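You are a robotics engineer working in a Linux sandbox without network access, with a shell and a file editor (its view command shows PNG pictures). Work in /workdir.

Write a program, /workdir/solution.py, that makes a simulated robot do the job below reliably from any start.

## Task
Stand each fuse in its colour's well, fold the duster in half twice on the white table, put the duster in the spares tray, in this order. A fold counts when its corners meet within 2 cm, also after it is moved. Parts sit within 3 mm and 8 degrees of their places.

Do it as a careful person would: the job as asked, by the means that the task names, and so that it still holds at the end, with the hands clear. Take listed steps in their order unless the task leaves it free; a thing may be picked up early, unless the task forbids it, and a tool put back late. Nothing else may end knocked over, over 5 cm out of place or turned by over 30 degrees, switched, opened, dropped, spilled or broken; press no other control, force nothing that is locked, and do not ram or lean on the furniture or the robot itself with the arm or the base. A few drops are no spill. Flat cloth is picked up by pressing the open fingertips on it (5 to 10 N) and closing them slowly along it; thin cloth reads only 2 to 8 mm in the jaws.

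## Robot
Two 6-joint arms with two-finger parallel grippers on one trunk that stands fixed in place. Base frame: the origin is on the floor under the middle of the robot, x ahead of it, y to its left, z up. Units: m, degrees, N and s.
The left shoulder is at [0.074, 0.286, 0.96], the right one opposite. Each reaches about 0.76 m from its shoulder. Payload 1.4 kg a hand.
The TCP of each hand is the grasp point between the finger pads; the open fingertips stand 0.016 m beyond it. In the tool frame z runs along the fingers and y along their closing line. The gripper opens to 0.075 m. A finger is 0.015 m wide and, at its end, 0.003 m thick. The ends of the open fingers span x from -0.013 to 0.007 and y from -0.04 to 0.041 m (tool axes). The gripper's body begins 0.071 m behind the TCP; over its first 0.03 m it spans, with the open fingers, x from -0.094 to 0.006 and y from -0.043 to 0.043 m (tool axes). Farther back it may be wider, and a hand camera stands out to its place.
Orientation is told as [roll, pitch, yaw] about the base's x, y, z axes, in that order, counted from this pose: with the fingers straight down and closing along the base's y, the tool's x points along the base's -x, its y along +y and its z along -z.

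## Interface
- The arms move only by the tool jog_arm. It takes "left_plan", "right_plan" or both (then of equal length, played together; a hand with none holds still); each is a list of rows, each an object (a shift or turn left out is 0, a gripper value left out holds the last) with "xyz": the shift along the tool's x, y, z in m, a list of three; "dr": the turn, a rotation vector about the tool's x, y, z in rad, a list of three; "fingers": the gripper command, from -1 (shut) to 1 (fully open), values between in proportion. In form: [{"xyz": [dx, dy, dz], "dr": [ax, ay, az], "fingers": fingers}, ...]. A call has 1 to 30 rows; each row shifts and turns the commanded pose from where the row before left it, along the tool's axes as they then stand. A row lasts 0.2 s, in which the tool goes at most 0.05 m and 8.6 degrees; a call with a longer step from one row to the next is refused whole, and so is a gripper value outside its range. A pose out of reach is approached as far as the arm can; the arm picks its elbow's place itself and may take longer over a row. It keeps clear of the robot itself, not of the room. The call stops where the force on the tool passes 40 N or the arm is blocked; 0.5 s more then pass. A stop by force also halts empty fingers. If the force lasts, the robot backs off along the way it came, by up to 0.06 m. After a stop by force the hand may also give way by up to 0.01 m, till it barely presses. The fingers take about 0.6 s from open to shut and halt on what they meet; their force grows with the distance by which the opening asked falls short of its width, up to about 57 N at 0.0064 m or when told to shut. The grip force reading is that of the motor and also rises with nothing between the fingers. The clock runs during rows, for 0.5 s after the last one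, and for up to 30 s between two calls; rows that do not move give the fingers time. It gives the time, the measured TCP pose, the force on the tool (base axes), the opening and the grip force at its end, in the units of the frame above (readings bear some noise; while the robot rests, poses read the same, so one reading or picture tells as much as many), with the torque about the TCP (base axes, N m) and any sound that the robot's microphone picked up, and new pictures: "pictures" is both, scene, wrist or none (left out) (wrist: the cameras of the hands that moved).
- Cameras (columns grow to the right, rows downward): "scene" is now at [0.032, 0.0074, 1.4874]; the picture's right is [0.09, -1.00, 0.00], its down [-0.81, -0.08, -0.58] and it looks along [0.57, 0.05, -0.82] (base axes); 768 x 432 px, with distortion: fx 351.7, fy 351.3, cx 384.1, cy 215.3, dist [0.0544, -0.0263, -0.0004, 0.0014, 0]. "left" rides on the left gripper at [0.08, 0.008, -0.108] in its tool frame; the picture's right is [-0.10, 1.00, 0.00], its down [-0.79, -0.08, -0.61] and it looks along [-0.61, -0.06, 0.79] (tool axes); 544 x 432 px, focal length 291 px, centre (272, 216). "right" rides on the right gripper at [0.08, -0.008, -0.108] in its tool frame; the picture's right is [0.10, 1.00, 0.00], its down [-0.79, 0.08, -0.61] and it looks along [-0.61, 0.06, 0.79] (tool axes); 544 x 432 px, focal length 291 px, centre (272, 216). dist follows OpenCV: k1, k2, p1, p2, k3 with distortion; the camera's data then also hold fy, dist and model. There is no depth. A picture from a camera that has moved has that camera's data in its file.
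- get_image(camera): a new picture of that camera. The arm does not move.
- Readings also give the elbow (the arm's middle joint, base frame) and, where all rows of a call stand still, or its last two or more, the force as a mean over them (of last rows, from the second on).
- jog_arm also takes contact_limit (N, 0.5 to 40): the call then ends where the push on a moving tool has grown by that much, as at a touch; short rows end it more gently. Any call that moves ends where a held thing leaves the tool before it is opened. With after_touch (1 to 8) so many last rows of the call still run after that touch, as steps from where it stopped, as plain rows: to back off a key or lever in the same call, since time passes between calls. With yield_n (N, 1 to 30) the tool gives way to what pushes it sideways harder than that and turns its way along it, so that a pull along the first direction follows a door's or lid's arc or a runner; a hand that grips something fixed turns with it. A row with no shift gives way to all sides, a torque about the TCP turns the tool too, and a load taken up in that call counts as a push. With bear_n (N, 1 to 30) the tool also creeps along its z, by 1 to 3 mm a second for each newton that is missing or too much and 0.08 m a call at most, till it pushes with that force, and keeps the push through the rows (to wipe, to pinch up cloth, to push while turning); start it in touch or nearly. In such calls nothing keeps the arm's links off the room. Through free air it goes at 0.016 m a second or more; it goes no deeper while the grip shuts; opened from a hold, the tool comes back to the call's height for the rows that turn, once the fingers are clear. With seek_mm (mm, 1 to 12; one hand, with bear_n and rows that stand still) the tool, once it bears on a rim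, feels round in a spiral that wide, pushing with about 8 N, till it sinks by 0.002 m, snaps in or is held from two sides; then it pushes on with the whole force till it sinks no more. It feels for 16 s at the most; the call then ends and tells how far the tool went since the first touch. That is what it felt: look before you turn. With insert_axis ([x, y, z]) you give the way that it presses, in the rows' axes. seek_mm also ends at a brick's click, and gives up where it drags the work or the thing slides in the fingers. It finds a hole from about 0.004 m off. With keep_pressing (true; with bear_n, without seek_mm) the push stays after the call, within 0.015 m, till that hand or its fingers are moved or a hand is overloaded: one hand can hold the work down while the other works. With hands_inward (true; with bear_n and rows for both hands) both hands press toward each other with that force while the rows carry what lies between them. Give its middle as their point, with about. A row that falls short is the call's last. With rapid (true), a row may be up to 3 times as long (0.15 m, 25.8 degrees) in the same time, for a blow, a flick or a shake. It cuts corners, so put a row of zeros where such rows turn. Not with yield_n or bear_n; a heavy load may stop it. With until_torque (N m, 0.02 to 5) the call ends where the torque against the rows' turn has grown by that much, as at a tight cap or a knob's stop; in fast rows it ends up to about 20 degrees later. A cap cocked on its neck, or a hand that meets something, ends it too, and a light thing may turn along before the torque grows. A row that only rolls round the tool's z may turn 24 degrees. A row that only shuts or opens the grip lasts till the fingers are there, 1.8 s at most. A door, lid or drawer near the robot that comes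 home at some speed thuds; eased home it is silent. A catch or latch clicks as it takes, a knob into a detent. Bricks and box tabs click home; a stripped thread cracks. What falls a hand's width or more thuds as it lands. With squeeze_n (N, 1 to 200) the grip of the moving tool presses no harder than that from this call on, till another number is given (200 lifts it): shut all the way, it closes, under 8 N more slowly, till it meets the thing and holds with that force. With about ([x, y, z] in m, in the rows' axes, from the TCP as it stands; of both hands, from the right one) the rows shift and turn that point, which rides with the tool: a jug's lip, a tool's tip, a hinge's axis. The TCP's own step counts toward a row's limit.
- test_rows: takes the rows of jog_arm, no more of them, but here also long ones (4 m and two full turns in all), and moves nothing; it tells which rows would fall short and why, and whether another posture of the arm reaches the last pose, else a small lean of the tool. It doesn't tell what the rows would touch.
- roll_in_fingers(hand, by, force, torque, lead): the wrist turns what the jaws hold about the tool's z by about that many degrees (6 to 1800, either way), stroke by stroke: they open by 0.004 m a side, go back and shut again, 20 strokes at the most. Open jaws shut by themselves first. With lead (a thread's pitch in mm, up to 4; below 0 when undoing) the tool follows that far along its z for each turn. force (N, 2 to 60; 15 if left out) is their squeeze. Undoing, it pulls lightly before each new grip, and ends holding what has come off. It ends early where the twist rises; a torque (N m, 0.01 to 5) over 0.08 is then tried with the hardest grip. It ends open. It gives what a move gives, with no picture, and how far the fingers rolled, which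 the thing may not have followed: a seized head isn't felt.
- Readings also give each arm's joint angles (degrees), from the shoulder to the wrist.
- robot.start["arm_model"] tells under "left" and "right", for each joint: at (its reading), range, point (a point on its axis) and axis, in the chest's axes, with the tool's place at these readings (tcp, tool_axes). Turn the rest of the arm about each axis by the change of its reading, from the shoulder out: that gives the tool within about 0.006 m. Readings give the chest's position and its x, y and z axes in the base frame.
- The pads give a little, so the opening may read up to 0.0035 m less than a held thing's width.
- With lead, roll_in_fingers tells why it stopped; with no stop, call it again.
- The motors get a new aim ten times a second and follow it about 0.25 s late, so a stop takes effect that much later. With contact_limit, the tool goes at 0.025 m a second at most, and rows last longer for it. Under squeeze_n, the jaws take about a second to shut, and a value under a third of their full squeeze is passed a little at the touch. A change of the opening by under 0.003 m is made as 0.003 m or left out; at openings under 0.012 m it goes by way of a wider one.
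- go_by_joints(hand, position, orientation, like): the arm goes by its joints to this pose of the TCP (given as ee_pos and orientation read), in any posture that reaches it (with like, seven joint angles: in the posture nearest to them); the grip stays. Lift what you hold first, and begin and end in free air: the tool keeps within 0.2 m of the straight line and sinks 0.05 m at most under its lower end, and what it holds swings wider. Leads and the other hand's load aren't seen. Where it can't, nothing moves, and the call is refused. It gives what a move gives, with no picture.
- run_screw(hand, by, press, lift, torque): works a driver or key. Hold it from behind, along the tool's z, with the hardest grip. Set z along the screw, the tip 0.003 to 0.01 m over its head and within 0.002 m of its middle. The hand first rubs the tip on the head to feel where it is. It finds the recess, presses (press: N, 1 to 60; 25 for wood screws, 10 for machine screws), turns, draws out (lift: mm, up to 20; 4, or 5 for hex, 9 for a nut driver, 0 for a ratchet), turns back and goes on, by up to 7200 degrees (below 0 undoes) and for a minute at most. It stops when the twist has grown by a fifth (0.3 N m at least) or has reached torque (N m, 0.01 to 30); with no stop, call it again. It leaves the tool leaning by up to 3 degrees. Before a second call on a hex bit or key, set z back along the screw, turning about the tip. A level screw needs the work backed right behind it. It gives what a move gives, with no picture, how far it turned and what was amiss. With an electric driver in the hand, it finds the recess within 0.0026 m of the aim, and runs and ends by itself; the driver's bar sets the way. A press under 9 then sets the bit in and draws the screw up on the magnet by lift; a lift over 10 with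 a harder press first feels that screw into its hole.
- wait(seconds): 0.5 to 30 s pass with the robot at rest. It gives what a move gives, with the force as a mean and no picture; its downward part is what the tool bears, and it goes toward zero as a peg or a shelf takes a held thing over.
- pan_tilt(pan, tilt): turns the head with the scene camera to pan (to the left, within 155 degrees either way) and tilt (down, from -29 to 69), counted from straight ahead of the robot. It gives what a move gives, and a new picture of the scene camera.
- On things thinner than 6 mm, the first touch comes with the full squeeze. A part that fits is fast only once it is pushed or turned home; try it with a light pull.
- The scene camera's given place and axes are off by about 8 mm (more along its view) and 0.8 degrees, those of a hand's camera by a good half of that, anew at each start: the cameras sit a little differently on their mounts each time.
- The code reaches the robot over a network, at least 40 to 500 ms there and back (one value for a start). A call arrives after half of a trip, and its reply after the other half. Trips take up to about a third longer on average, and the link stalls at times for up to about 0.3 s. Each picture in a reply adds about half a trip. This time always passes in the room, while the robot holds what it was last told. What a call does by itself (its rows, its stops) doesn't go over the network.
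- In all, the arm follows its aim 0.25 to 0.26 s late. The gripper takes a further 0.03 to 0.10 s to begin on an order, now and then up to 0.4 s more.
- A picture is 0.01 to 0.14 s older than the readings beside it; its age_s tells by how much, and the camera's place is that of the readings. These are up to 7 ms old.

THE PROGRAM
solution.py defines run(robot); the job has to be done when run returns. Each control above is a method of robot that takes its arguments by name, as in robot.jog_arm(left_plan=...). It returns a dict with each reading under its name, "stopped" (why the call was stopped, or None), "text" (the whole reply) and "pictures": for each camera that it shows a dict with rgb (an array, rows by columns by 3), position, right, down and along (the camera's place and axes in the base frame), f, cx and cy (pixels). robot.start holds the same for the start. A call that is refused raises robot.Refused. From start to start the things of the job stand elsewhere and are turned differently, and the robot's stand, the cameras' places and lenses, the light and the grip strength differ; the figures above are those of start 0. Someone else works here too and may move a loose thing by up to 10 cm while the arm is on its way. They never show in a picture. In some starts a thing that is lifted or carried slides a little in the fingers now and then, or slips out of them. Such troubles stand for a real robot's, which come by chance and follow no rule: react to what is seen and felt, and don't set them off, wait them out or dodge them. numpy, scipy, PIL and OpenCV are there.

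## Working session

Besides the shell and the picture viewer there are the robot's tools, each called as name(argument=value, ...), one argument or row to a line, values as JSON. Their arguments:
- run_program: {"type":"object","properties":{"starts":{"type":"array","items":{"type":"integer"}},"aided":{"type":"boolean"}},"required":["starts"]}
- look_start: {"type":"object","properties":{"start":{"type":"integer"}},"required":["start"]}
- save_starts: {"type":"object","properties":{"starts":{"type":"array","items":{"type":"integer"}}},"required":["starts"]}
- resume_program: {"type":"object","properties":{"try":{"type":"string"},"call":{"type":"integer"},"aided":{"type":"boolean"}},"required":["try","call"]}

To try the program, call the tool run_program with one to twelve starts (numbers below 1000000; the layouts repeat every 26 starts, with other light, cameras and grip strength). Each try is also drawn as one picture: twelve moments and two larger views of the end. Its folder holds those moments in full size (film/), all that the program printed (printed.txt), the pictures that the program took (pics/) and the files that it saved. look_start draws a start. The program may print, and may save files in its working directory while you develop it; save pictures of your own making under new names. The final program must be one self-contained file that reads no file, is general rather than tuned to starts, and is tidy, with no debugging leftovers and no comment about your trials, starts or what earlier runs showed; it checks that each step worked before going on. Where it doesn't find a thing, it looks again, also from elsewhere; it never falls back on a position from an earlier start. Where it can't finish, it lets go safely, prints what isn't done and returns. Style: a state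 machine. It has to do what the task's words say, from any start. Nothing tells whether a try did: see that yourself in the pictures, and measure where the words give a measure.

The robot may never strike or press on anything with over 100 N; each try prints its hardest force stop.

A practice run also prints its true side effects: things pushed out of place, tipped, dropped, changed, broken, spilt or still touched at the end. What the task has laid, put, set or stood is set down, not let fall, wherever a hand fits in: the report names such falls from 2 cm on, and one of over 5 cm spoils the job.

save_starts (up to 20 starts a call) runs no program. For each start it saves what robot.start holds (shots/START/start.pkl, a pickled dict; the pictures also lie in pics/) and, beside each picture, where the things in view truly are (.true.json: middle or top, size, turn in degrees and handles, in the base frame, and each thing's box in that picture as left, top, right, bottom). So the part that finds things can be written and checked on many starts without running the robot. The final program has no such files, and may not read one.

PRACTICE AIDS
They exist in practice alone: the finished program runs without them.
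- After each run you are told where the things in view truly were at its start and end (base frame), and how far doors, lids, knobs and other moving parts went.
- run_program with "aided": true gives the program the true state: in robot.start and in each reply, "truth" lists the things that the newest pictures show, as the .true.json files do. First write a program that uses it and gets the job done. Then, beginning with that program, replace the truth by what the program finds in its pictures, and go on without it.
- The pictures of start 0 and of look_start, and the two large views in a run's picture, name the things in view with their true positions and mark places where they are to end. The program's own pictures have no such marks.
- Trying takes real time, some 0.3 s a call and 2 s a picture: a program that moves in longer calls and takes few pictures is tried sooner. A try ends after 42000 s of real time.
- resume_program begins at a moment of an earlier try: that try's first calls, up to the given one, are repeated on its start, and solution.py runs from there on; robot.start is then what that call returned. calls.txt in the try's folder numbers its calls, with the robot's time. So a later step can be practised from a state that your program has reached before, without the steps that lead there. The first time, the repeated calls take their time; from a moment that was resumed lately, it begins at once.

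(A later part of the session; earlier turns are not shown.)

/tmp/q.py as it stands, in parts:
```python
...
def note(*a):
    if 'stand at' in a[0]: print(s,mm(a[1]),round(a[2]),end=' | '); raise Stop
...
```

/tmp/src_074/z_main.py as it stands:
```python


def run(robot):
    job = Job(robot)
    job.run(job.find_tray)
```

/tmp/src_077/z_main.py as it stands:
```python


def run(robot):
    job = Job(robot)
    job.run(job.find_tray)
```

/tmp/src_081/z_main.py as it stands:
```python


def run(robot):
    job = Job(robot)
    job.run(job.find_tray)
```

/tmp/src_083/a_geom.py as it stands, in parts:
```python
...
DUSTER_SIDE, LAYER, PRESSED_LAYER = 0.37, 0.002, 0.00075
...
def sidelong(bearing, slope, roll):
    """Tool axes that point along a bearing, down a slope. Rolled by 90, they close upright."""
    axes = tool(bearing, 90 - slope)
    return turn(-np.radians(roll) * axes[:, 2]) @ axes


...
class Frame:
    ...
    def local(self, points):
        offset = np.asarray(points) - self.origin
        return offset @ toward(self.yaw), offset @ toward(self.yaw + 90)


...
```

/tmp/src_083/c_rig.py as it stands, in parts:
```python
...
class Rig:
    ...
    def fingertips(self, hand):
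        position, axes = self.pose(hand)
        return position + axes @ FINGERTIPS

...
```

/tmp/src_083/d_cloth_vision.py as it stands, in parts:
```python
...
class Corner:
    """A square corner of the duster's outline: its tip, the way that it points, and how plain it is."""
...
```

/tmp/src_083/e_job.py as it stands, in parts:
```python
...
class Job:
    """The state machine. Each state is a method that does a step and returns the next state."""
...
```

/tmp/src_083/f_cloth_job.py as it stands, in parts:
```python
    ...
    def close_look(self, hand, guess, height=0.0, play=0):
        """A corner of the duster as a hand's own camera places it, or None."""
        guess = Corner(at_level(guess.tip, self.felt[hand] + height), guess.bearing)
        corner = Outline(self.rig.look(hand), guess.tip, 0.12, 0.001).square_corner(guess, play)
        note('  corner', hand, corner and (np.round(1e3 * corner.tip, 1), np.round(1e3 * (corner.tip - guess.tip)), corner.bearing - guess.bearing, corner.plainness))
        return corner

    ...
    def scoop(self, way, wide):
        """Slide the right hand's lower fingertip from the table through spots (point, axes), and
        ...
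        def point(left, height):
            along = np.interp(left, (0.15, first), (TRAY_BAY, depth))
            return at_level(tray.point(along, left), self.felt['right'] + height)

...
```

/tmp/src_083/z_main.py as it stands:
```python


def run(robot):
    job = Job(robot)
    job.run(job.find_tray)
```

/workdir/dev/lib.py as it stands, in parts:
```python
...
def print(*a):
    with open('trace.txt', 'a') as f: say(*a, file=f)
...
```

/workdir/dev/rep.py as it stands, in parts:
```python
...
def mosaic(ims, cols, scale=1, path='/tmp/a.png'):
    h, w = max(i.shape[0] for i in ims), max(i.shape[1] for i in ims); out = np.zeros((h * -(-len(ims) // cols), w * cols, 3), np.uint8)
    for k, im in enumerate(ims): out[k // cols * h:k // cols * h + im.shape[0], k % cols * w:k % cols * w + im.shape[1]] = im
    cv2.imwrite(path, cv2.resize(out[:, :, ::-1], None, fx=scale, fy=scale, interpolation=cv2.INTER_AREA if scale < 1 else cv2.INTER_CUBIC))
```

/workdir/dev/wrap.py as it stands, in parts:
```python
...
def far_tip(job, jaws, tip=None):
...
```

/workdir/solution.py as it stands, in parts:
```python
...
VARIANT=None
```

resume_program(
  try="080_start1071",
  call=103,
  aided=true,
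)

```text
start 1071: the program ran to its end; ended at 225 s after 27 calls; force stops 0; side effects: kit cloth is still touched; picture: runs/086_start1071/film.png
truly, at the start (base frame, m): green spare fuse middle [0.278, -0.343, 0.769], turned -86.0 degrees; red spare fuse middle [0.401, -0.155, 0.769], turned -119.0 degrees; blue spare fuse middle [0.302, -0.462, 0.769], turned -82.0 degrees; yellow spare fuse middle [0.286, -0.249, 0.769], turned -69.0 degrees; white spare fuse middle [0.277, -0.414, 0.769], turned -82.0 degrees; duster middle [0.454, 0.16, 0.762], its own corners [[0.396, 0.248, 0.741], [0.374, 0.119, 0.768], [0.433, 0.059, 0.741], [0.563, 0.277, 0.741]], 29% lying open; white table top [0.508, -0.048, 0.74], turned -84.0 degrees; spares tray top [0.534, -0.346, 0.744], turned -84.0 degrees; spares tray middle [0.503, -0.35, 0.755], turned -84.0 degrees
truly, at the end (base frame, m): red spare fuse middle [0.401, -0.155, 0.769], turned -119.0 degrees; blue spare fuse middle [0.302, -0.462, 0.769], turned -82.0 degrees; yellow spare fuse middle [0.286, -0.249, 0.769], turned -69.0 degrees; white spare fuse middle [0.277, -0.414, 0.769], turned -82.0 degrees; duster middle [0.437, 0.27, 0.746], its own corners [[0.313, 0.426, 0.749], [0.416, 0.084, 0.768], [0.402, 0.097, 0.768], [0.317, 0.427, 0.741]], 46% lying open; white table top [0.508, -0.048, 0.74], turned -84.0 degrees; spares tray top [0.534, -0.346, 0.744], turned -84.0 degrees
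Not done: stand the fuses in their wells; fold the duster twice; put the duster in the tray
```

```bash
cd /workdir && cat > dev/sv.py <<'E'
exec(open('/workdir/dev/rep.py').read())
ims=[]; n=int(sys.argv[2])
for d in sorted(glob.glob('runs/*'))[-int(sys.argv[1]):]:
    P=sorted(glob.glob(d+'/p*r.png'))[-n:]; ims+=[cv2.imread(p)[40:330,0:330,::-1] for p in P]
    t=open(d+'/trace.txt').read(); print(d,*re.findall(r'1-2 (\[[^]]*\])',t),re.findall(r'closed[^\n]*',t))
mosaic(ims,n,0.7)
E
python dev/sv.py 3 8
```

```text
runs/084_start1259 [5 5 7] [5 5 6] [0 7 15] [0 7 16] [-5 8 20] [-6 8 21] [-6 9 28] [-6 10 28] [1 2 24] [10 -7 19] [14 -14 14] [14 -14 14] [15 -17 10] [12 -23 6] [12 -22 7] ['closed {right: (2.5, 0)}  rel tips [[-21 -9 6] [-32 13 -1]]']
runs/085_start1256 [16 4 7] [16 5 6] [16 5 6] [10 7 14] [10 7 15] [6 11 21] [8 10 23] [15 1 19] [18 -2 18] [21 -8 14] [21 -8 14] [22 -12 11] [16 -7 -6] ['closed {right: (2.6, 0)}  rel tips [[-4 -20 -5] [-20 -12 1]]']
runs/086_start1071 [9 5 7] [10 5 6] [0 12 16] [-1 13 16] [-6 11 30] [-6 11 29] [0 2 30] [8 -3 21] [16 -16 13] [19 -19 7] [19 -19 6] [17 -20 4] [10 -16 0] ['closed {right: (2.7, 0)}  rel tips [[-10 -27 15] [-21 -11 15]]']
```

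View /tmp/a.png

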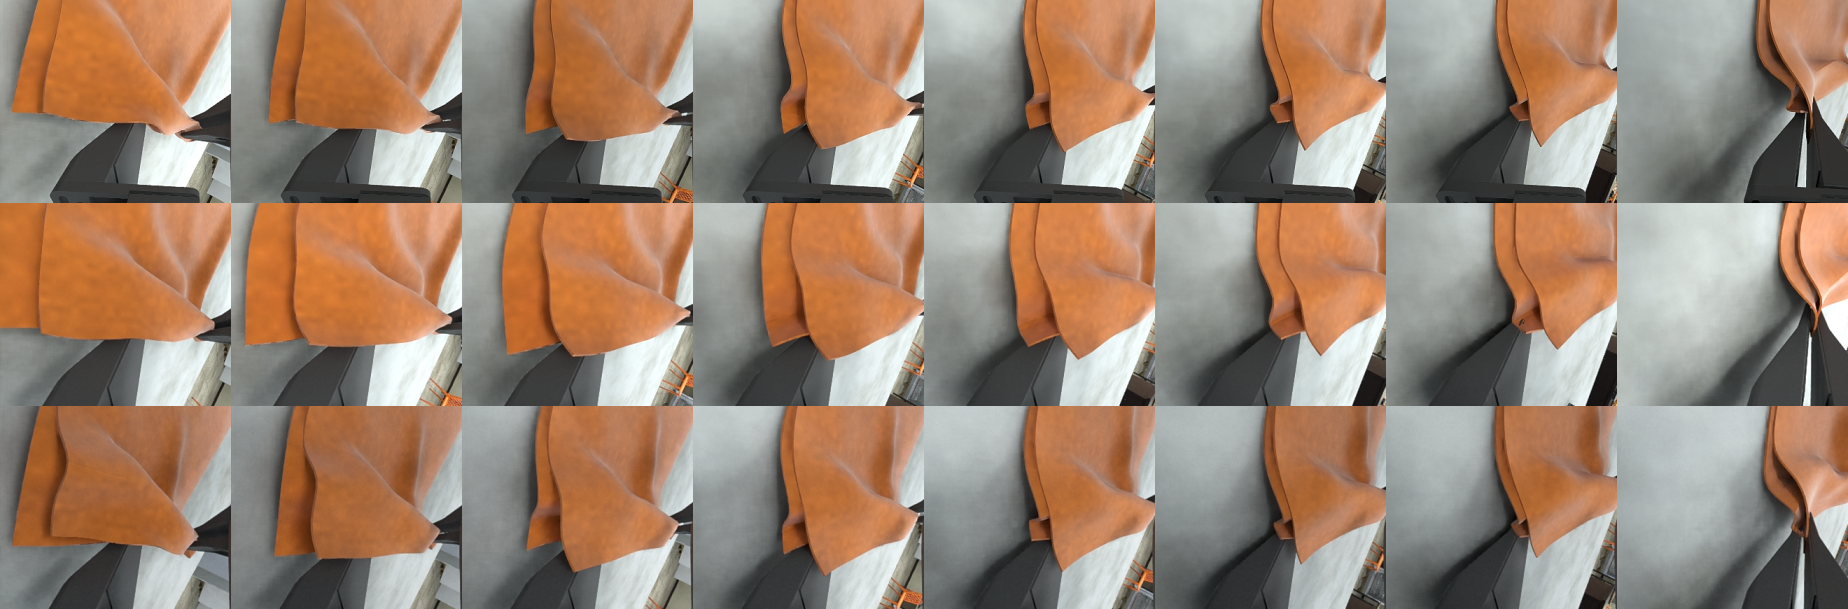

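```bash
cd /workdir && cat > dev/s1.py <<'E'
def take_corners(self):
    end = self.duster
    corner = self.close_look('right', Corner(end.point(0.015, 0.003), end.yaw - 135), 2 * LAYER, 12)
    drawn = np.clip(end.local(corner.tip)[0], 0.008, 0.045) if corner else 0.024
    note('   end', end.point(drawn, -0.008), far_tip(self, None, None), drawn)
    entry = end.local(self.rig.fingertips('left'))[0] - 0.063
    last = (drawn + .02, 0.022, 0.004, 19, 28)
    way = {'A': ((entry, -0.02, 0, 55, 28), (entry, 0.046, 0, 55, 28), (entry, 0.068, 0.024, 55, 22), last),
           'B': ((entry, -0.02, 0, 55, 28), (entry, 0.046, 0, 55, 28), (entry - .005, 0.046, 0.024, 55, 28), (drawn + .02, .024, .004, 55, 28), last),
           'C': ((entry, -0.02, 0, 55, 28), (entry, 0.046, 0, 55, 28), (entry - .005, 0.05, 0.022, 55, 8), (drawn + .02, .022, .02, 19, 8), last),
           }[VARIANT]
    held = self.scoop([(end.point(*spot), sidelong(end.yaw + by, slope, -90)) for *spot, by, slope in way], 0.064)
Job.take_corners = take_corners
E
cat > /tmp/b.sh <<'E'
cd /workdir; python dev/build.py extra=s1 v=$1 resume=083_start1259:take_corners,083_start1256:take_corners,080_start1071:take_corners | tail -1
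E
sh /tmp/b.sh A
```

```text
2064 lines
```

resume_program(
  try="083_start1259",
  call=198,
  aided=true,
)

```text
start 1259: the program ran to its end; ended at 392 s after 17 calls; force stops 0; side effects: kit cloth is still touched; picture: runs/087_start1259/film.png
truly, at the start (base frame, m): green spare fuse middle [0.34, -0.308, 0.769], turned -90.0 degrees; red spare fuse middle [0.375, -0.114, 0.769], turned -90.0 degrees; blue spare fuse middle [0.396, -0.472, 0.769], turned -76.0 degrees; yellow spare fuse middle [0.33, -0.229, 0.769], turned -88.0 degrees; white spare fuse middle [0.348, -0.383, 0.769], turned -77.0 degrees; duster middle [0.446, 0.207, 0.762], its own corners [[0.376, 0.285, 0.741], [0.373, 0.155, 0.768], [0.44, 0.104, 0.741], [0.538, 0.338, 0.741]], 29% lying open; white table top [0.529, 0.009, 0.74], turned -76.0 degrees; spares tray top [0.597, -0.283, 0.744], turned -76.0 degrees; spares tray middle [0.567, -0.291, 0.755], turned -76.0 degrees
truly, at the end (base frame, m): yellow spare fuse middle [0.456, -0.37, 0.773], turned -88.0 degrees; white spare fuse middle [0.468, -0.42, 0.773], turned -77.0 degrees; duster middle [0.424, 0.291, 0.745], its own corners [[0.29, 0.439, 0.746], [0.405, 0.104, 0.772], [0.398, 0.111, 0.754], [0.294, 0.434, 0.741]], 46% lying open; white table top [0.529, 0.009, 0.74], turned -76.0 degrees; spares tray top [0.597, -0.283, 0.744], turned -76.0 degrees; spares tray middle [0.567, -0.291, 0.755], turned -76.0 degrees
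Not done: fold the duster twice; put the duster in the tray
```

resume_program(
  try="080_start1071",
  call=103,
  aided=true,
)

```text
start 1071: the program ran to its end; ended at 221 s after 17 calls; force stops 0; side effects: kit cloth is still touched; picture: runs/088_start1071/film.png
truly, at the start (base frame, m): green spare fuse middle [0.278, -0.343, 0.769], turned -86.0 degrees; red spare fuse middle [0.401, -0.155, 0.769], turned -119.0 degrees; blue spare fuse middle [0.302, -0.462, 0.769], turned -82.0 degrees; yellow spare fuse middle [0.286, -0.249, 0.769], turned -69.0 degrees; white spare fuse middle [0.277, -0.414, 0.769], turned -82.0 degrees; duster middle [0.454, 0.16, 0.762], its own corners [[0.396, 0.248, 0.741], [0.374, 0.119, 0.768], [0.433, 0.059, 0.741], [0.563, 0.277, 0.741]], 29% lying open; white table top [0.508, -0.048, 0.74], turned -84.0 degrees; spares tray top [0.534, -0.346, 0.744], turned -84.0 degrees; spares tray middle [0.503, -0.35, 0.755], turned -84.0 degrees
truly, at the end (base frame, m): blue spare fuse middle [0.302, -0.462, 0.769], turned -82.0 degrees; white spare fuse middle [0.277, -0.414, 0.769], turned -82.0 degrees; duster middle [0.437, 0.27, 0.746], its own corners [[0.313, 0.426, 0.749], [0.419, 0.085, 0.769], [0.399, 0.103, 0.763], [0.317, 0.427, 0.741]], 46% lying open; white table top [0.508, -0.048, 0.74], turned -84.0 degrees; spares tray top [0.534, -0.346, 0.744], turned -84.0 degrees
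Not done: stand the fuses in their wells; fold the duster twice; put the duster in the tray
```

```bash
sh /tmp/b.sh B
```

```text
2064 lines
```

resume_program(
  try="083_start1259",
  call=198,
  aided=true,
)

```text
start 1259: the program ran to its end; ended at 395 s after 20 calls; force stops 0; side effects: kit cloth is still touched; picture: runs/089_start1259/film.png
truly, at the start (base frame, m): green spare fuse middle [0.34, -0.308, 0.769], turned -90.0 degrees; red spare fuse middle [0.375, -0.114, 0.769], turned -90.0 degrees; blue spare fuse middle [0.396, -0.472, 0.769], turned -76.0 degrees; yellow spare fuse middle [0.33, -0.229, 0.769], turned -88.0 degrees; white spare fuse middle [0.348, -0.383, 0.769], turned -77.0 degrees; duster middle [0.446, 0.207, 0.762], its own corners [[0.376, 0.285, 0.741], [0.373, 0.155, 0.768], [0.44, 0.104, 0.741], [0.538, 0.338, 0.741]], 29% lying open; white table top [0.529, 0.009, 0.74], turned -76.0 degrees; spares tray top [0.597, -0.283, 0.744], turned -76.0 degrees; spares tray middle [0.567, -0.291, 0.755], turned -76.0 degrees
truly, at the end (base frame, m): blue spare fuse middle [0.443, -0.322, 0.773], turned -77.0 degrees; yellow spare fuse middle [0.456, -0.37, 0.773], turned -88.0 degrees; white spare fuse middle [0.468, -0.42, 0.773], turned -77.0 degrees; duster middle [0.424, 0.291, 0.745], its own corners [[0.29, 0.439, 0.746], [0.407, 0.099, 0.769], [0.396, 0.11, 0.768], [0.294, 0.434, 0.741]], 47% lying open; white table top [0.529, 0.009, 0.74], turned -76.0 degrees; spares tray top [0.597, -0.283, 0.744], turned -76.0 degrees; spares tray middle [0.567, -0.291, 0.755], turned -76.0 degrees
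Not done: fold the duster twice; put the duster in the tray
```

resume_program(
  try="080_start1071",
  call=103,
  aided=true,
)

```text
start 1071: the program ran to its end; ended at 221 s after 18 calls; force stops 0; side effects: kit cloth is still touched; picture: runs/090_start1071/film.png
truly, at the start (base frame, m): green spare fuse middle [0.278, -0.343, 0.769], turned -86.0 degrees; red spare fuse middle [0.401, -0.155, 0.769], turned -119.0 degrees; blue spare fuse middle [0.302, -0.462, 0.769], turned -82.0 degrees; yellow spare fuse middle [0.286, -0.249, 0.769], turned -69.0 degrees; white spare fuse middle [0.277, -0.414, 0.769], turned -82.0 degrees; duster middle [0.454, 0.16, 0.762], its own corners [[0.396, 0.248, 0.741], [0.374, 0.119, 0.768], [0.433, 0.059, 0.741], [0.563, 0.277, 0.741]], 29% lying open; white table top [0.508, -0.048, 0.74], turned -84.0 degrees; spares tray top [0.534, -0.346, 0.744], turned -84.0 degrees; spares tray middle [0.503, -0.35, 0.755], turned -84.0 degrees
truly, at the end (base frame, m): blue spare fuse middle [0.302, -0.462, 0.769], turned -82.0 degrees; white spare fuse middle [0.277, -0.414, 0.769], turned -82.0 degrees; duster middle [0.437, 0.27, 0.746], its own corners [[0.313, 0.426, 0.749], [0.417, 0.083, 0.775], [0.412, 0.08, 0.776], [0.317, 0.427, 0.741]], 46% lying open; white table top [0.508, -0.048, 0.74], turned -84.0 degrees; spares tray top [0.534, -0.346, 0.744], turned -84.0 degrees
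Not done: stand the fuses in their wells; fold the duster twice; put the duster in the tray
```

```bash
sh /tmp/b.sh C
```

```text
2064 lines
```

resume_program(
  try="083_start1259",
  call=198,
  aided=true,
)

```text
start 1259: the program ran to its end; ended at 395 s after 20 calls; force stops 0; side effects: kit cloth is still touched; picture: runs/091_start1259/film.png
truly, at the start (base frame, m): green spare fuse middle [0.34, -0.308, 0.769], turned -90.0 degrees; red spare fuse middle [0.375, -0.114, 0.769], turned -90.0 degrees; blue spare fuse middle [0.396, -0.472, 0.769], turned -76.0 degrees; yellow spare fuse middle [0.33, -0.229, 0.769], turned -88.0 degrees; white spare fuse middle [0.348, -0.383, 0.769], turned -77.0 degrees; duster middle [0.446, 0.207, 0.762], its own corners [[0.376, 0.285, 0.741], [0.373, 0.155, 0.768], [0.44, 0.104, 0.741], [0.538, 0.338, 0.741]], 29% lying open; white table top [0.529, 0.009, 0.74], turned -76.0 degrees; spares tray top [0.597, -0.283, 0.744], turned -76.0 degrees; spares tray middle [0.567, -0.291, 0.755], turned -76.0 degrees
truly, at the end (base frame, m): yellow spare fuse middle [0.456, -0.37, 0.773], turned -88.0 degrees; white spare fuse middle [0.468, -0.42, 0.773], turned -77.0 degrees; duster middle [0.424, 0.291, 0.745], its own corners [[0.29, 0.439, 0.746], [0.408, 0.098, 0.771], [0.393, 0.114, 0.77], [0.294, 0.434, 0.741]], 47% lying open; white table top [0.529, 0.009, 0.74], turned -76.0 degrees; spares tray top [0.597, -0.283, 0.744], turned -76.0 degrees; spares tray middle [0.567, -0.291, 0.755], turned -76.0 degrees
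Not done: fold the duster twice; put the duster in the tray
```

resume_program(
  try="080_start1071",
  call=103,
  aided=true,
)

```text
start 1071: the program ran to its end; ended at 222 s after 19 calls; force stops 0; side effects: kit cloth is still touched; picture: runs/092_start1071/film.png
truly, at the start (base frame, m): green spare fuse middle [0.278, -0.343, 0.769], turned -86.0 degrees; red spare fuse middle [0.401, -0.155, 0.769], turned -119.0 degrees; blue spare fuse middle [0.302, -0.462, 0.769], turned -82.0 degrees; yellow spare fuse middle [0.286, -0.249, 0.769], turned -69.0 degrees; white spare fuse middle [0.277, -0.414, 0.769], turned -82.0 degrees; duster middle [0.454, 0.16, 0.762], its own corners [[0.396, 0.248, 0.741], [0.374, 0.119, 0.768], [0.433, 0.059, 0.741], [0.563, 0.277, 0.741]], 29% lying open; white table top [0.508, -0.048, 0.74], turned -84.0 degrees; spares tray top [0.534, -0.346, 0.744], turned -84.0 degrees; spares tray middle [0.503, -0.35, 0.755], turned -84.0 degrees
truly, at the end (base frame, m): blue spare fuse middle [0.302, -0.462, 0.769], turned -82.0 degrees; white spare fuse middle [0.277, -0.414, 0.769], turned -82.0 degrees; duster middle [0.437, 0.27, 0.746], its own corners [[0.313, 0.426, 0.749], [0.415, 0.083, 0.774], [0.401, 0.101, 0.772], [0.317, 0.427, 0.741]], 46% lying open; white table top [0.508, -0.048, 0.74], turned -84.0 degrees; spares tray top [0.534, -0.346, 0.744], turned -84.0 degrees
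Not done: stand the fuses in their wells; fold the duster twice; put the duster in the tray
```

```bash
cd /workdir; sed -i 's/mosaic(ims,n,0.7)/mosaic(ims,8 if n in (2,4) else n,0.7)/' dev/sv.py; python dev/sv.py 6 4
```

```text
runs/087_start1259 [5 5 7] [6 6 3] [1 -9 31] [-1 -10 31] [8 -6 20] [5 -9 18] [2 -7 18] [3 -7 18] [6 -9 17] ['closed {right: (2.1, 0)}  rel tips [[-19 -3 4] [-25 6 -13]]']
runs/088_start1071 [9 5 7] [10 7 5] [9 7 5] [8 -6 21] [7 -7 21] [21 -20 5] [15 -23 6] ['closed {right: (2.2, 0)}  rel tips [[-8 -27 14] [-23 -5 8]]']
runs/089_start1259 [5 5 7] [6 6 7] [5 5 7] [0 8 12] [8 0 15] [9 -8 7] [8 -13 1] ['closed {right: (2.5, 0)}  rel tips [[-18 -9 4] [-26 5 3]]']
runs/090_start1071 [9 5 7] [9 5 6] [9 5 7] [7 7 6] [5 9 12] [14 0 2] [13 0 2] [11 2 2] [6 2 -1] ['closed {right: (2.6, 0)}  rel tips [[-11 -30 16] [-17 -32 17]]']
runs/091_start1259 [5 5 7] [5 5 6] [7 -2 16] [12 -8 10] [14 -18 -1] [10 -19 1] ['closed {right: (2.5, 0)}  rel tips [[-17 -10 5] [-27 10 4]]']
runs/092_start1071 [9 5 7] [10 7 5] [9 7 5] [-1 4 20] [-1 3 21] [18 -14 9] [18 -21 -4] [9 -21 2] ['closed {right: (2.5, 0)}  rel tips [[-13 -28 17] [-22 -7 15]]']
```

View /tmp/a.png

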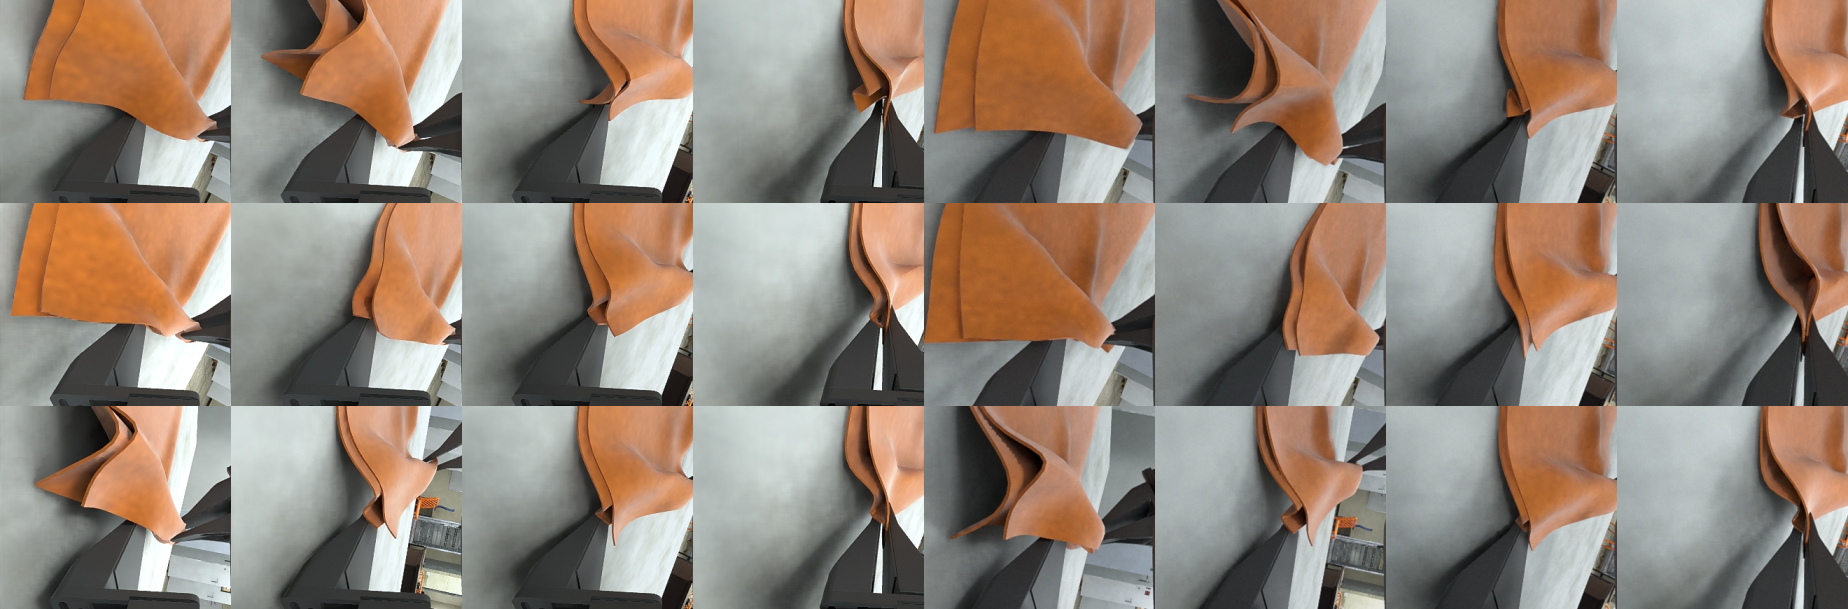

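```bash
cd /workdir; python - <<'E'
s=open('dev/s1.py').read()
s=s.replace("           }[VARIANT]","""           'D': ((entry, -0.02, 0, 55, 28), (entry, 0.046, 0, 55, 28), (entry - .005, 0.046, 0.024, 55, 28), (drawn + .009, .027, .004, 55, 28), last),
           'E': ((entry, -0.02, 0, 55, 28), (entry, 0.046, 0, 55, 28), (entry - .005, 0.046, 0.024, 55, 28), (entry - .01, .036, .012, 68, 28), (drawn + .014, .027, .004, 68, 28), last),
           }[VARIANT]""")
open('dev/s1.py','w').write(s)
E
sh /tmp/b.sh D
```

```text
2066 lines
```

resume_program(
  try="083_start1259",
  call=198,
  aided=true,
)

```text
start 1259: the program ran to its end; ended at 395 s after 20 calls; force stops 0; side effects: kit cloth is still touched; picture: runs/093_start1259/film.png
truly, at the start (base frame, m): green spare fuse middle [0.34, -0.308, 0.769], turned -90.0 degrees; red spare fuse middle [0.375, -0.114, 0.769], turned -90.0 degrees; blue spare fuse middle [0.396, -0.472, 0.769], turned -76.0 degrees; yellow spare fuse middle [0.33, -0.229, 0.769], turned -88.0 degrees; white spare fuse middle [0.348, -0.383, 0.769], turned -77.0 degrees; duster middle [0.446, 0.207, 0.762], its own corners [[0.376, 0.285, 0.741], [0.373, 0.155, 0.768], [0.44, 0.104, 0.741], [0.538, 0.338, 0.741]], 29% lying open; white table top [0.529, 0.009, 0.74], turned -76.0 degrees; spares tray top [0.597, -0.283, 0.744], turned -76.0 degrees; spares tray middle [0.567, -0.291, 0.755], turned -76.0 degrees
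truly, at the end (base frame, m): yellow spare fuse middle [0.456, -0.37, 0.773], turned -88.0 degrees; white spare fuse middle [0.468, -0.42, 0.773], turned -77.0 degrees; duster middle [0.424, 0.291, 0.745], its own corners [[0.29, 0.439, 0.746], [0.407, 0.1, 0.769], [0.397, 0.111, 0.768], [0.294, 0.434, 0.741]], 47% lying open; white table top [0.529, 0.009, 0.74], turned -76.0 degrees; spares tray top [0.597, -0.283, 0.744], turned -76.0 degrees; spares tray middle [0.567, -0.291, 0.755], turned -76.0 degrees
Not done: fold the duster twice; put the duster in the tray
```

resume_program(
  try="083_start1256",
  call=194,
  aided=true,
)

```text
start 1256: the program ran to its end; ended at 391 s after 19 calls; force stops 0; side effects: kit cloth is still touched; picture: runs/094_start1256/film.png
truly, at the start (base frame, m): green spare fuse middle [0.317, -0.218, 0.769], turned -60.0 degrees; red spare fuse middle [0.285, -0.092, 0.769], turned -85.0 degrees; blue spare fuse middle [0.364, -0.336, 0.769], turned -61.0 degrees; yellow spare fuse middle [0.292, -0.139, 0.769], turned -83.0 degrees; white spare fuse middle [0.337, -0.283, 0.769], turned -91.0 degrees; duster middle [0.402, 0.316, 0.762], its own corners [[0.329, 0.391, 0.741], [0.331, 0.261, 0.768], [0.4, 0.212, 0.741], [0.488, 0.45, 0.741]], 29% lying open; white table top [0.493, 0.121, 0.74], turned -74.0 degrees; spares tray top [0.575, -0.167, 0.744], turned -74.0 degrees; spares tray middle [0.545, -0.176, 0.755], turned -74.0 degrees
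truly, at the end (base frame, m): white spare fuse middle [0.452, -0.311, 0.773], turned -91.0 degrees; duster middle [0.428, 0.325, 0.747], its own corners [[0.297, 0.461, 0.769], [0.431, 0.132, 0.769], [0.423, 0.128, 0.772], [0.297, 0.462, 0.751]], 46% lying open; white table top [0.493, 0.121, 0.74], turned -74.0 degrees; spares tray middle [0.545, -0.176, 0.755], turned -74.0 degrees
Not done: fold the duster twice; put the duster in the tray
```

resume_program(
  try="080_start1071",
  call=103,
  aided=true,
)

```text
start 1071: the program ran to its end; ended at 221 s after 18 calls; force stops 0; side effects: kit cloth is still touched; picture: runs/095_start1071/film.png
truly, at the start (base frame, m): green spare fuse middle [0.278, -0.343, 0.769], turned -86.0 degrees; red spare fuse middle [0.401, -0.155, 0.769], turned -119.0 degrees; blue spare fuse middle [0.302, -0.462, 0.769], turned -82.0 degrees; yellow spare fuse middle [0.286, -0.249, 0.769], turned -69.0 degrees; white spare fuse middle [0.277, -0.414, 0.769], turned -82.0 degrees; duster middle [0.454, 0.16, 0.762], its own corners [[0.396, 0.248, 0.741], [0.374, 0.119, 0.768], [0.433, 0.059, 0.741], [0.563, 0.277, 0.741]], 29% lying open; white table top [0.508, -0.048, 0.74], turned -84.0 degrees; spares tray top [0.534, -0.346, 0.744], turned -84.0 degrees; spares tray middle [0.503, -0.35, 0.755], turned -84.0 degrees
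truly, at the end (base frame, m): blue spare fuse middle [0.302, -0.462, 0.769], turned -82.0 degrees; white spare fuse middle [0.277, -0.414, 0.769], turned -82.0 degrees; duster middle [0.437, 0.27, 0.746], its own corners [[0.313, 0.426, 0.749], [0.418, 0.083, 0.775], [0.412, 0.08, 0.776], [0.317, 0.427, 0.741]], 46% lying open; white table top [0.508, -0.048, 0.74], turned -84.0 degrees; spares tray top [0.534, -0.346, 0.744], turned -84.0 degrees
Not done: stand the fuses in their wells; fold the duster twice; put the duster in the tray
```

```bash
cd /workdir; python dev/sv.py 3 3; python - <<'E'
import cv2,numpy as np
a=cv2.imread('/tmp/a.png'); cv2.imwrite('/tmp/a.png',np.hstack(np.split(a[:a.shape[0]//3*3],3)))
E
```

```text
runs/093_start1259 [5 5 7] [6 6 7] [5 5 7] [0 8 12] [12 -3 2] [11 -3 2] [9 -8 5] [10 -7 6] [7 -13 1] ['closed {right: (2.5, 0)}  rel tips [[-18 -8 4] [-25 5 3]]']
runs/094_start1256 [16 4 7] [16 5 6] [16 7 5] [10 7 16] [10 7 15] [16 2 3] [16 2 2] [17 3 1] [9 2 -3] ['closed {right: (2.6, 0)}  rel tips [[-7 -29 -1] [-16 -31 2]]']
runs/095_start1071 [9 5 7] [9 5 6] [9 5 7] [7 7 5] [7 7 6] [5 11 11] [12 1 2] [11 2 1] [11 3 1] [7 1 -1] ['closed {right: (2.6, 0)}  rel tips [[-10 -31 16] [-17 -32 17]]']
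```

View /tmp/a.png

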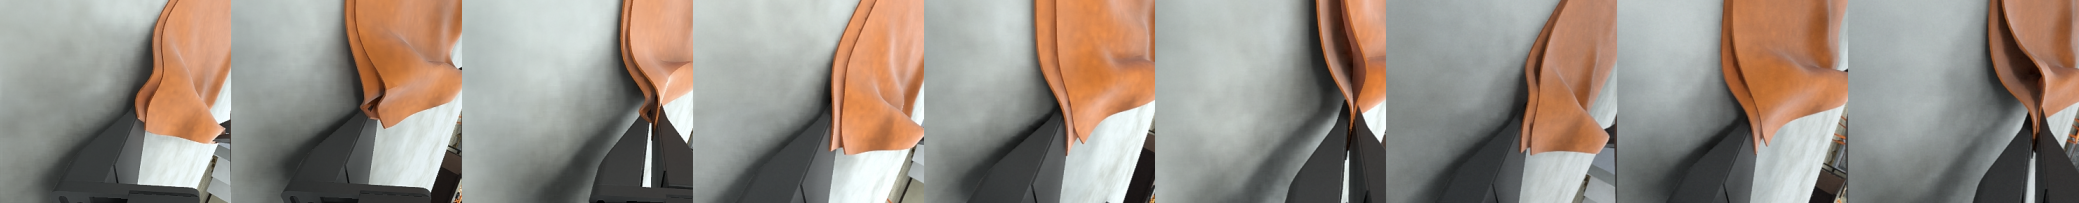

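```bash
cd /workdir; python - <<'E'
s=open('dev/s1.py').read()
s=s.replace("           }[VARIANT]","""           'F': ((entry, -0.02, 0, 55, 28), (entry, 0.046, 0, 55, 28), (entry - .005, 0.046, 0.024, 55, 28), (drawn + .012, .041, .004, 55, 28), last),
           }[VARIANT]""")
open('dev/s1.py','w').write(s)
E
sh /tmp/b.sh F
```

```text
2067 lines
```

resume_program(
  try="083_start1259",
  call=198,
  aided=true,
)

```text
start 1259: the program ran to its end; ended at 395 s after 20 calls; force stops 0; side effects: kit cloth is still touched; picture: runs/096_start1259/film.png
truly, at the start (base frame, m): green spare fuse middle [0.34, -0.308, 0.769], turned -90.0 degrees; red spare fuse middle [0.375, -0.114, 0.769], turned -90.0 degrees; blue spare fuse middle [0.396, -0.472, 0.769], turned -76.0 degrees; yellow spare fuse middle [0.33, -0.229, 0.769], turned -88.0 degrees; white spare fuse middle [0.348, -0.383, 0.769], turned -77.0 degrees; duster middle [0.446, 0.207, 0.762], its own corners [[0.376, 0.285, 0.741], [0.373, 0.155, 0.768], [0.44, 0.104, 0.741], [0.538, 0.338, 0.741]], 29% lying open; white table top [0.529, 0.009, 0.74], turned -76.0 degrees; spares tray top [0.597, -0.283, 0.744], turned -76.0 degrees; spares tray middle [0.567, -0.291, 0.755], turned -76.0 degrees
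truly, at the end (base frame, m): yellow spare fuse middle [0.456, -0.37, 0.773], turned -88.0 degrees; white spare fuse middle [0.468, -0.42, 0.773], turned -77.0 degrees; duster middle [0.424, 0.291, 0.745], its own corners [[0.29, 0.439, 0.746], [0.41, 0.098, 0.77], [0.404, 0.097, 0.772], [0.294, 0.434, 0.741]], 47% lying open; white table top [0.529, 0.009, 0.74], turned -76.0 degrees; spares tray top [0.597, -0.283, 0.744], turned -76.0 degrees; spares tray middle [0.567, -0.291, 0.755], turned -76.0 degrees
Not done: fold the duster twice; put the duster in the tray
```

resume_program(
  try="083_start1256",
  call=194,
  aided=true,
)

```text
start 1256: the program ran to its end; ended at 390 s after 19 calls; force stops 0; side effects: kit cloth is still touched; picture: runs/097_start1256/film.png
truly, at the start (base frame, m): green spare fuse middle [0.317, -0.218, 0.769], turned -60.0 degrees; red spare fuse middle [0.285, -0.092, 0.769], turned -85.0 degrees; blue spare fuse middle [0.364, -0.336, 0.769], turned -61.0 degrees; yellow spare fuse middle [0.292, -0.139, 0.769], turned -83.0 degrees; white spare fuse middle [0.337, -0.283, 0.769], turned -91.0 degrees; duster middle [0.402, 0.316, 0.762], its own corners [[0.329, 0.391, 0.741], [0.331, 0.261, 0.768], [0.4, 0.212, 0.741], [0.488, 0.45, 0.741]], 29% lying open; white table top [0.493, 0.121, 0.74], turned -74.0 degrees; spares tray top [0.575, -0.167, 0.744], turned -74.0 degrees; spares tray middle [0.545, -0.176, 0.755], turned -74.0 degrees
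truly, at the end (base frame, m): white spare fuse middle [0.452, -0.311, 0.773], turned -91.0 degrees; duster middle [0.428, 0.325, 0.747], its own corners [[0.297, 0.461, 0.769], [0.43, 0.131, 0.769], [0.419, 0.125, 0.774], [0.297, 0.462, 0.751]], 46% lying open; white table top [0.493, 0.121, 0.74], turned -74.0 degrees; spares tray middle [0.545, -0.176, 0.755], turned -74.0 degrees
Not done: fold the duster twice; put the duster in the tray
```

resume_program(
  try="080_start1071",
  call=103,
  aided=true,
)

```text
start 1071: the program ran to its end; ended at 222 s after 19 calls; force stops 0; side effects: kit cloth is still touched; picture: runs/098_start1071/film.png
truly, at the start (base frame, m): green spare fuse middle [0.278, -0.343, 0.769], turned -86.0 degrees; red spare fuse middle [0.401, -0.155, 0.769], turned -119.0 degrees; blue spare fuse middle [0.302, -0.462, 0.769], turned -82.0 degrees; yellow spare fuse middle [0.286, -0.249, 0.769], turned -69.0 degrees; white spare fuse middle [0.277, -0.414, 0.769], turned -82.0 degrees; duster middle [0.454, 0.16, 0.762], its own corners [[0.396, 0.248, 0.741], [0.374, 0.119, 0.768], [0.433, 0.059, 0.741], [0.563, 0.277, 0.741]], 29% lying open; white table top [0.508, -0.048, 0.74], turned -84.0 degrees; spares tray top [0.534, -0.346, 0.744], turned -84.0 degrees; spares tray middle [0.503, -0.35, 0.755], turned -84.0 degrees
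truly, at the end (base frame, m): blue spare fuse middle [0.302, -0.462, 0.769], turned -82.0 degrees; white spare fuse middle [0.277, -0.414, 0.769], turned -82.0 degrees; duster middle [0.438, 0.27, 0.746], its own corners [[0.313, 0.426, 0.749], [0.419, 0.081, 0.773], [0.413, 0.078, 0.775], [0.317, 0.427, 0.741]], 46% lying open; white table top [0.508, -0.048, 0.74], turned -84.0 degrees; spares tray top [0.534, -0.346, 0.744], turned -84.0 degrees
Not done: stand the fuses in their wells; fold the duster twice; put the duster in the tray
```

```bash
cd /workdir; python dev/sv.py 3 3; python - <<'E'
import cv2,numpy as np
a=cv2.imread('/tmp/a.png'); cv2.imwrite('/tmp/a.png',np.hstack(np.split(a[:a.shape[0]//3*3],3)))
E
```

```text
runs/096_start1259 [5 5 7] [5 5 6] [5 5 5] [0 8 11] [11 -3 2] [12 -3 2] [11 -5 0] [6 -1 -2] ['closed {right: (2.5, 0)}  rel tips [[-15 -10 5] [-21 -10 7]]']
runs/097_start1256 [16 4 7] [16 5 6] [16 6 5] [11 7 13] [11 7 12] [18 1 5] [17 2 5] [17 4 3] [17 5 3] [12 3 -5] ['closed {right: (2.6, 0)}  rel tips [[-8 -29 -1] [-20 -32 4]]']
runs/098_start1071 [9 5 7] [10 6 6] [1 11 14] [1 12 14] [13 -2 1] [13 -1 1] [13 1 3] [7 1 -2] ['closed {right: (2.6, 0)}  rel tips [[-10 -33 16] [-16 -34 18]]']
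```

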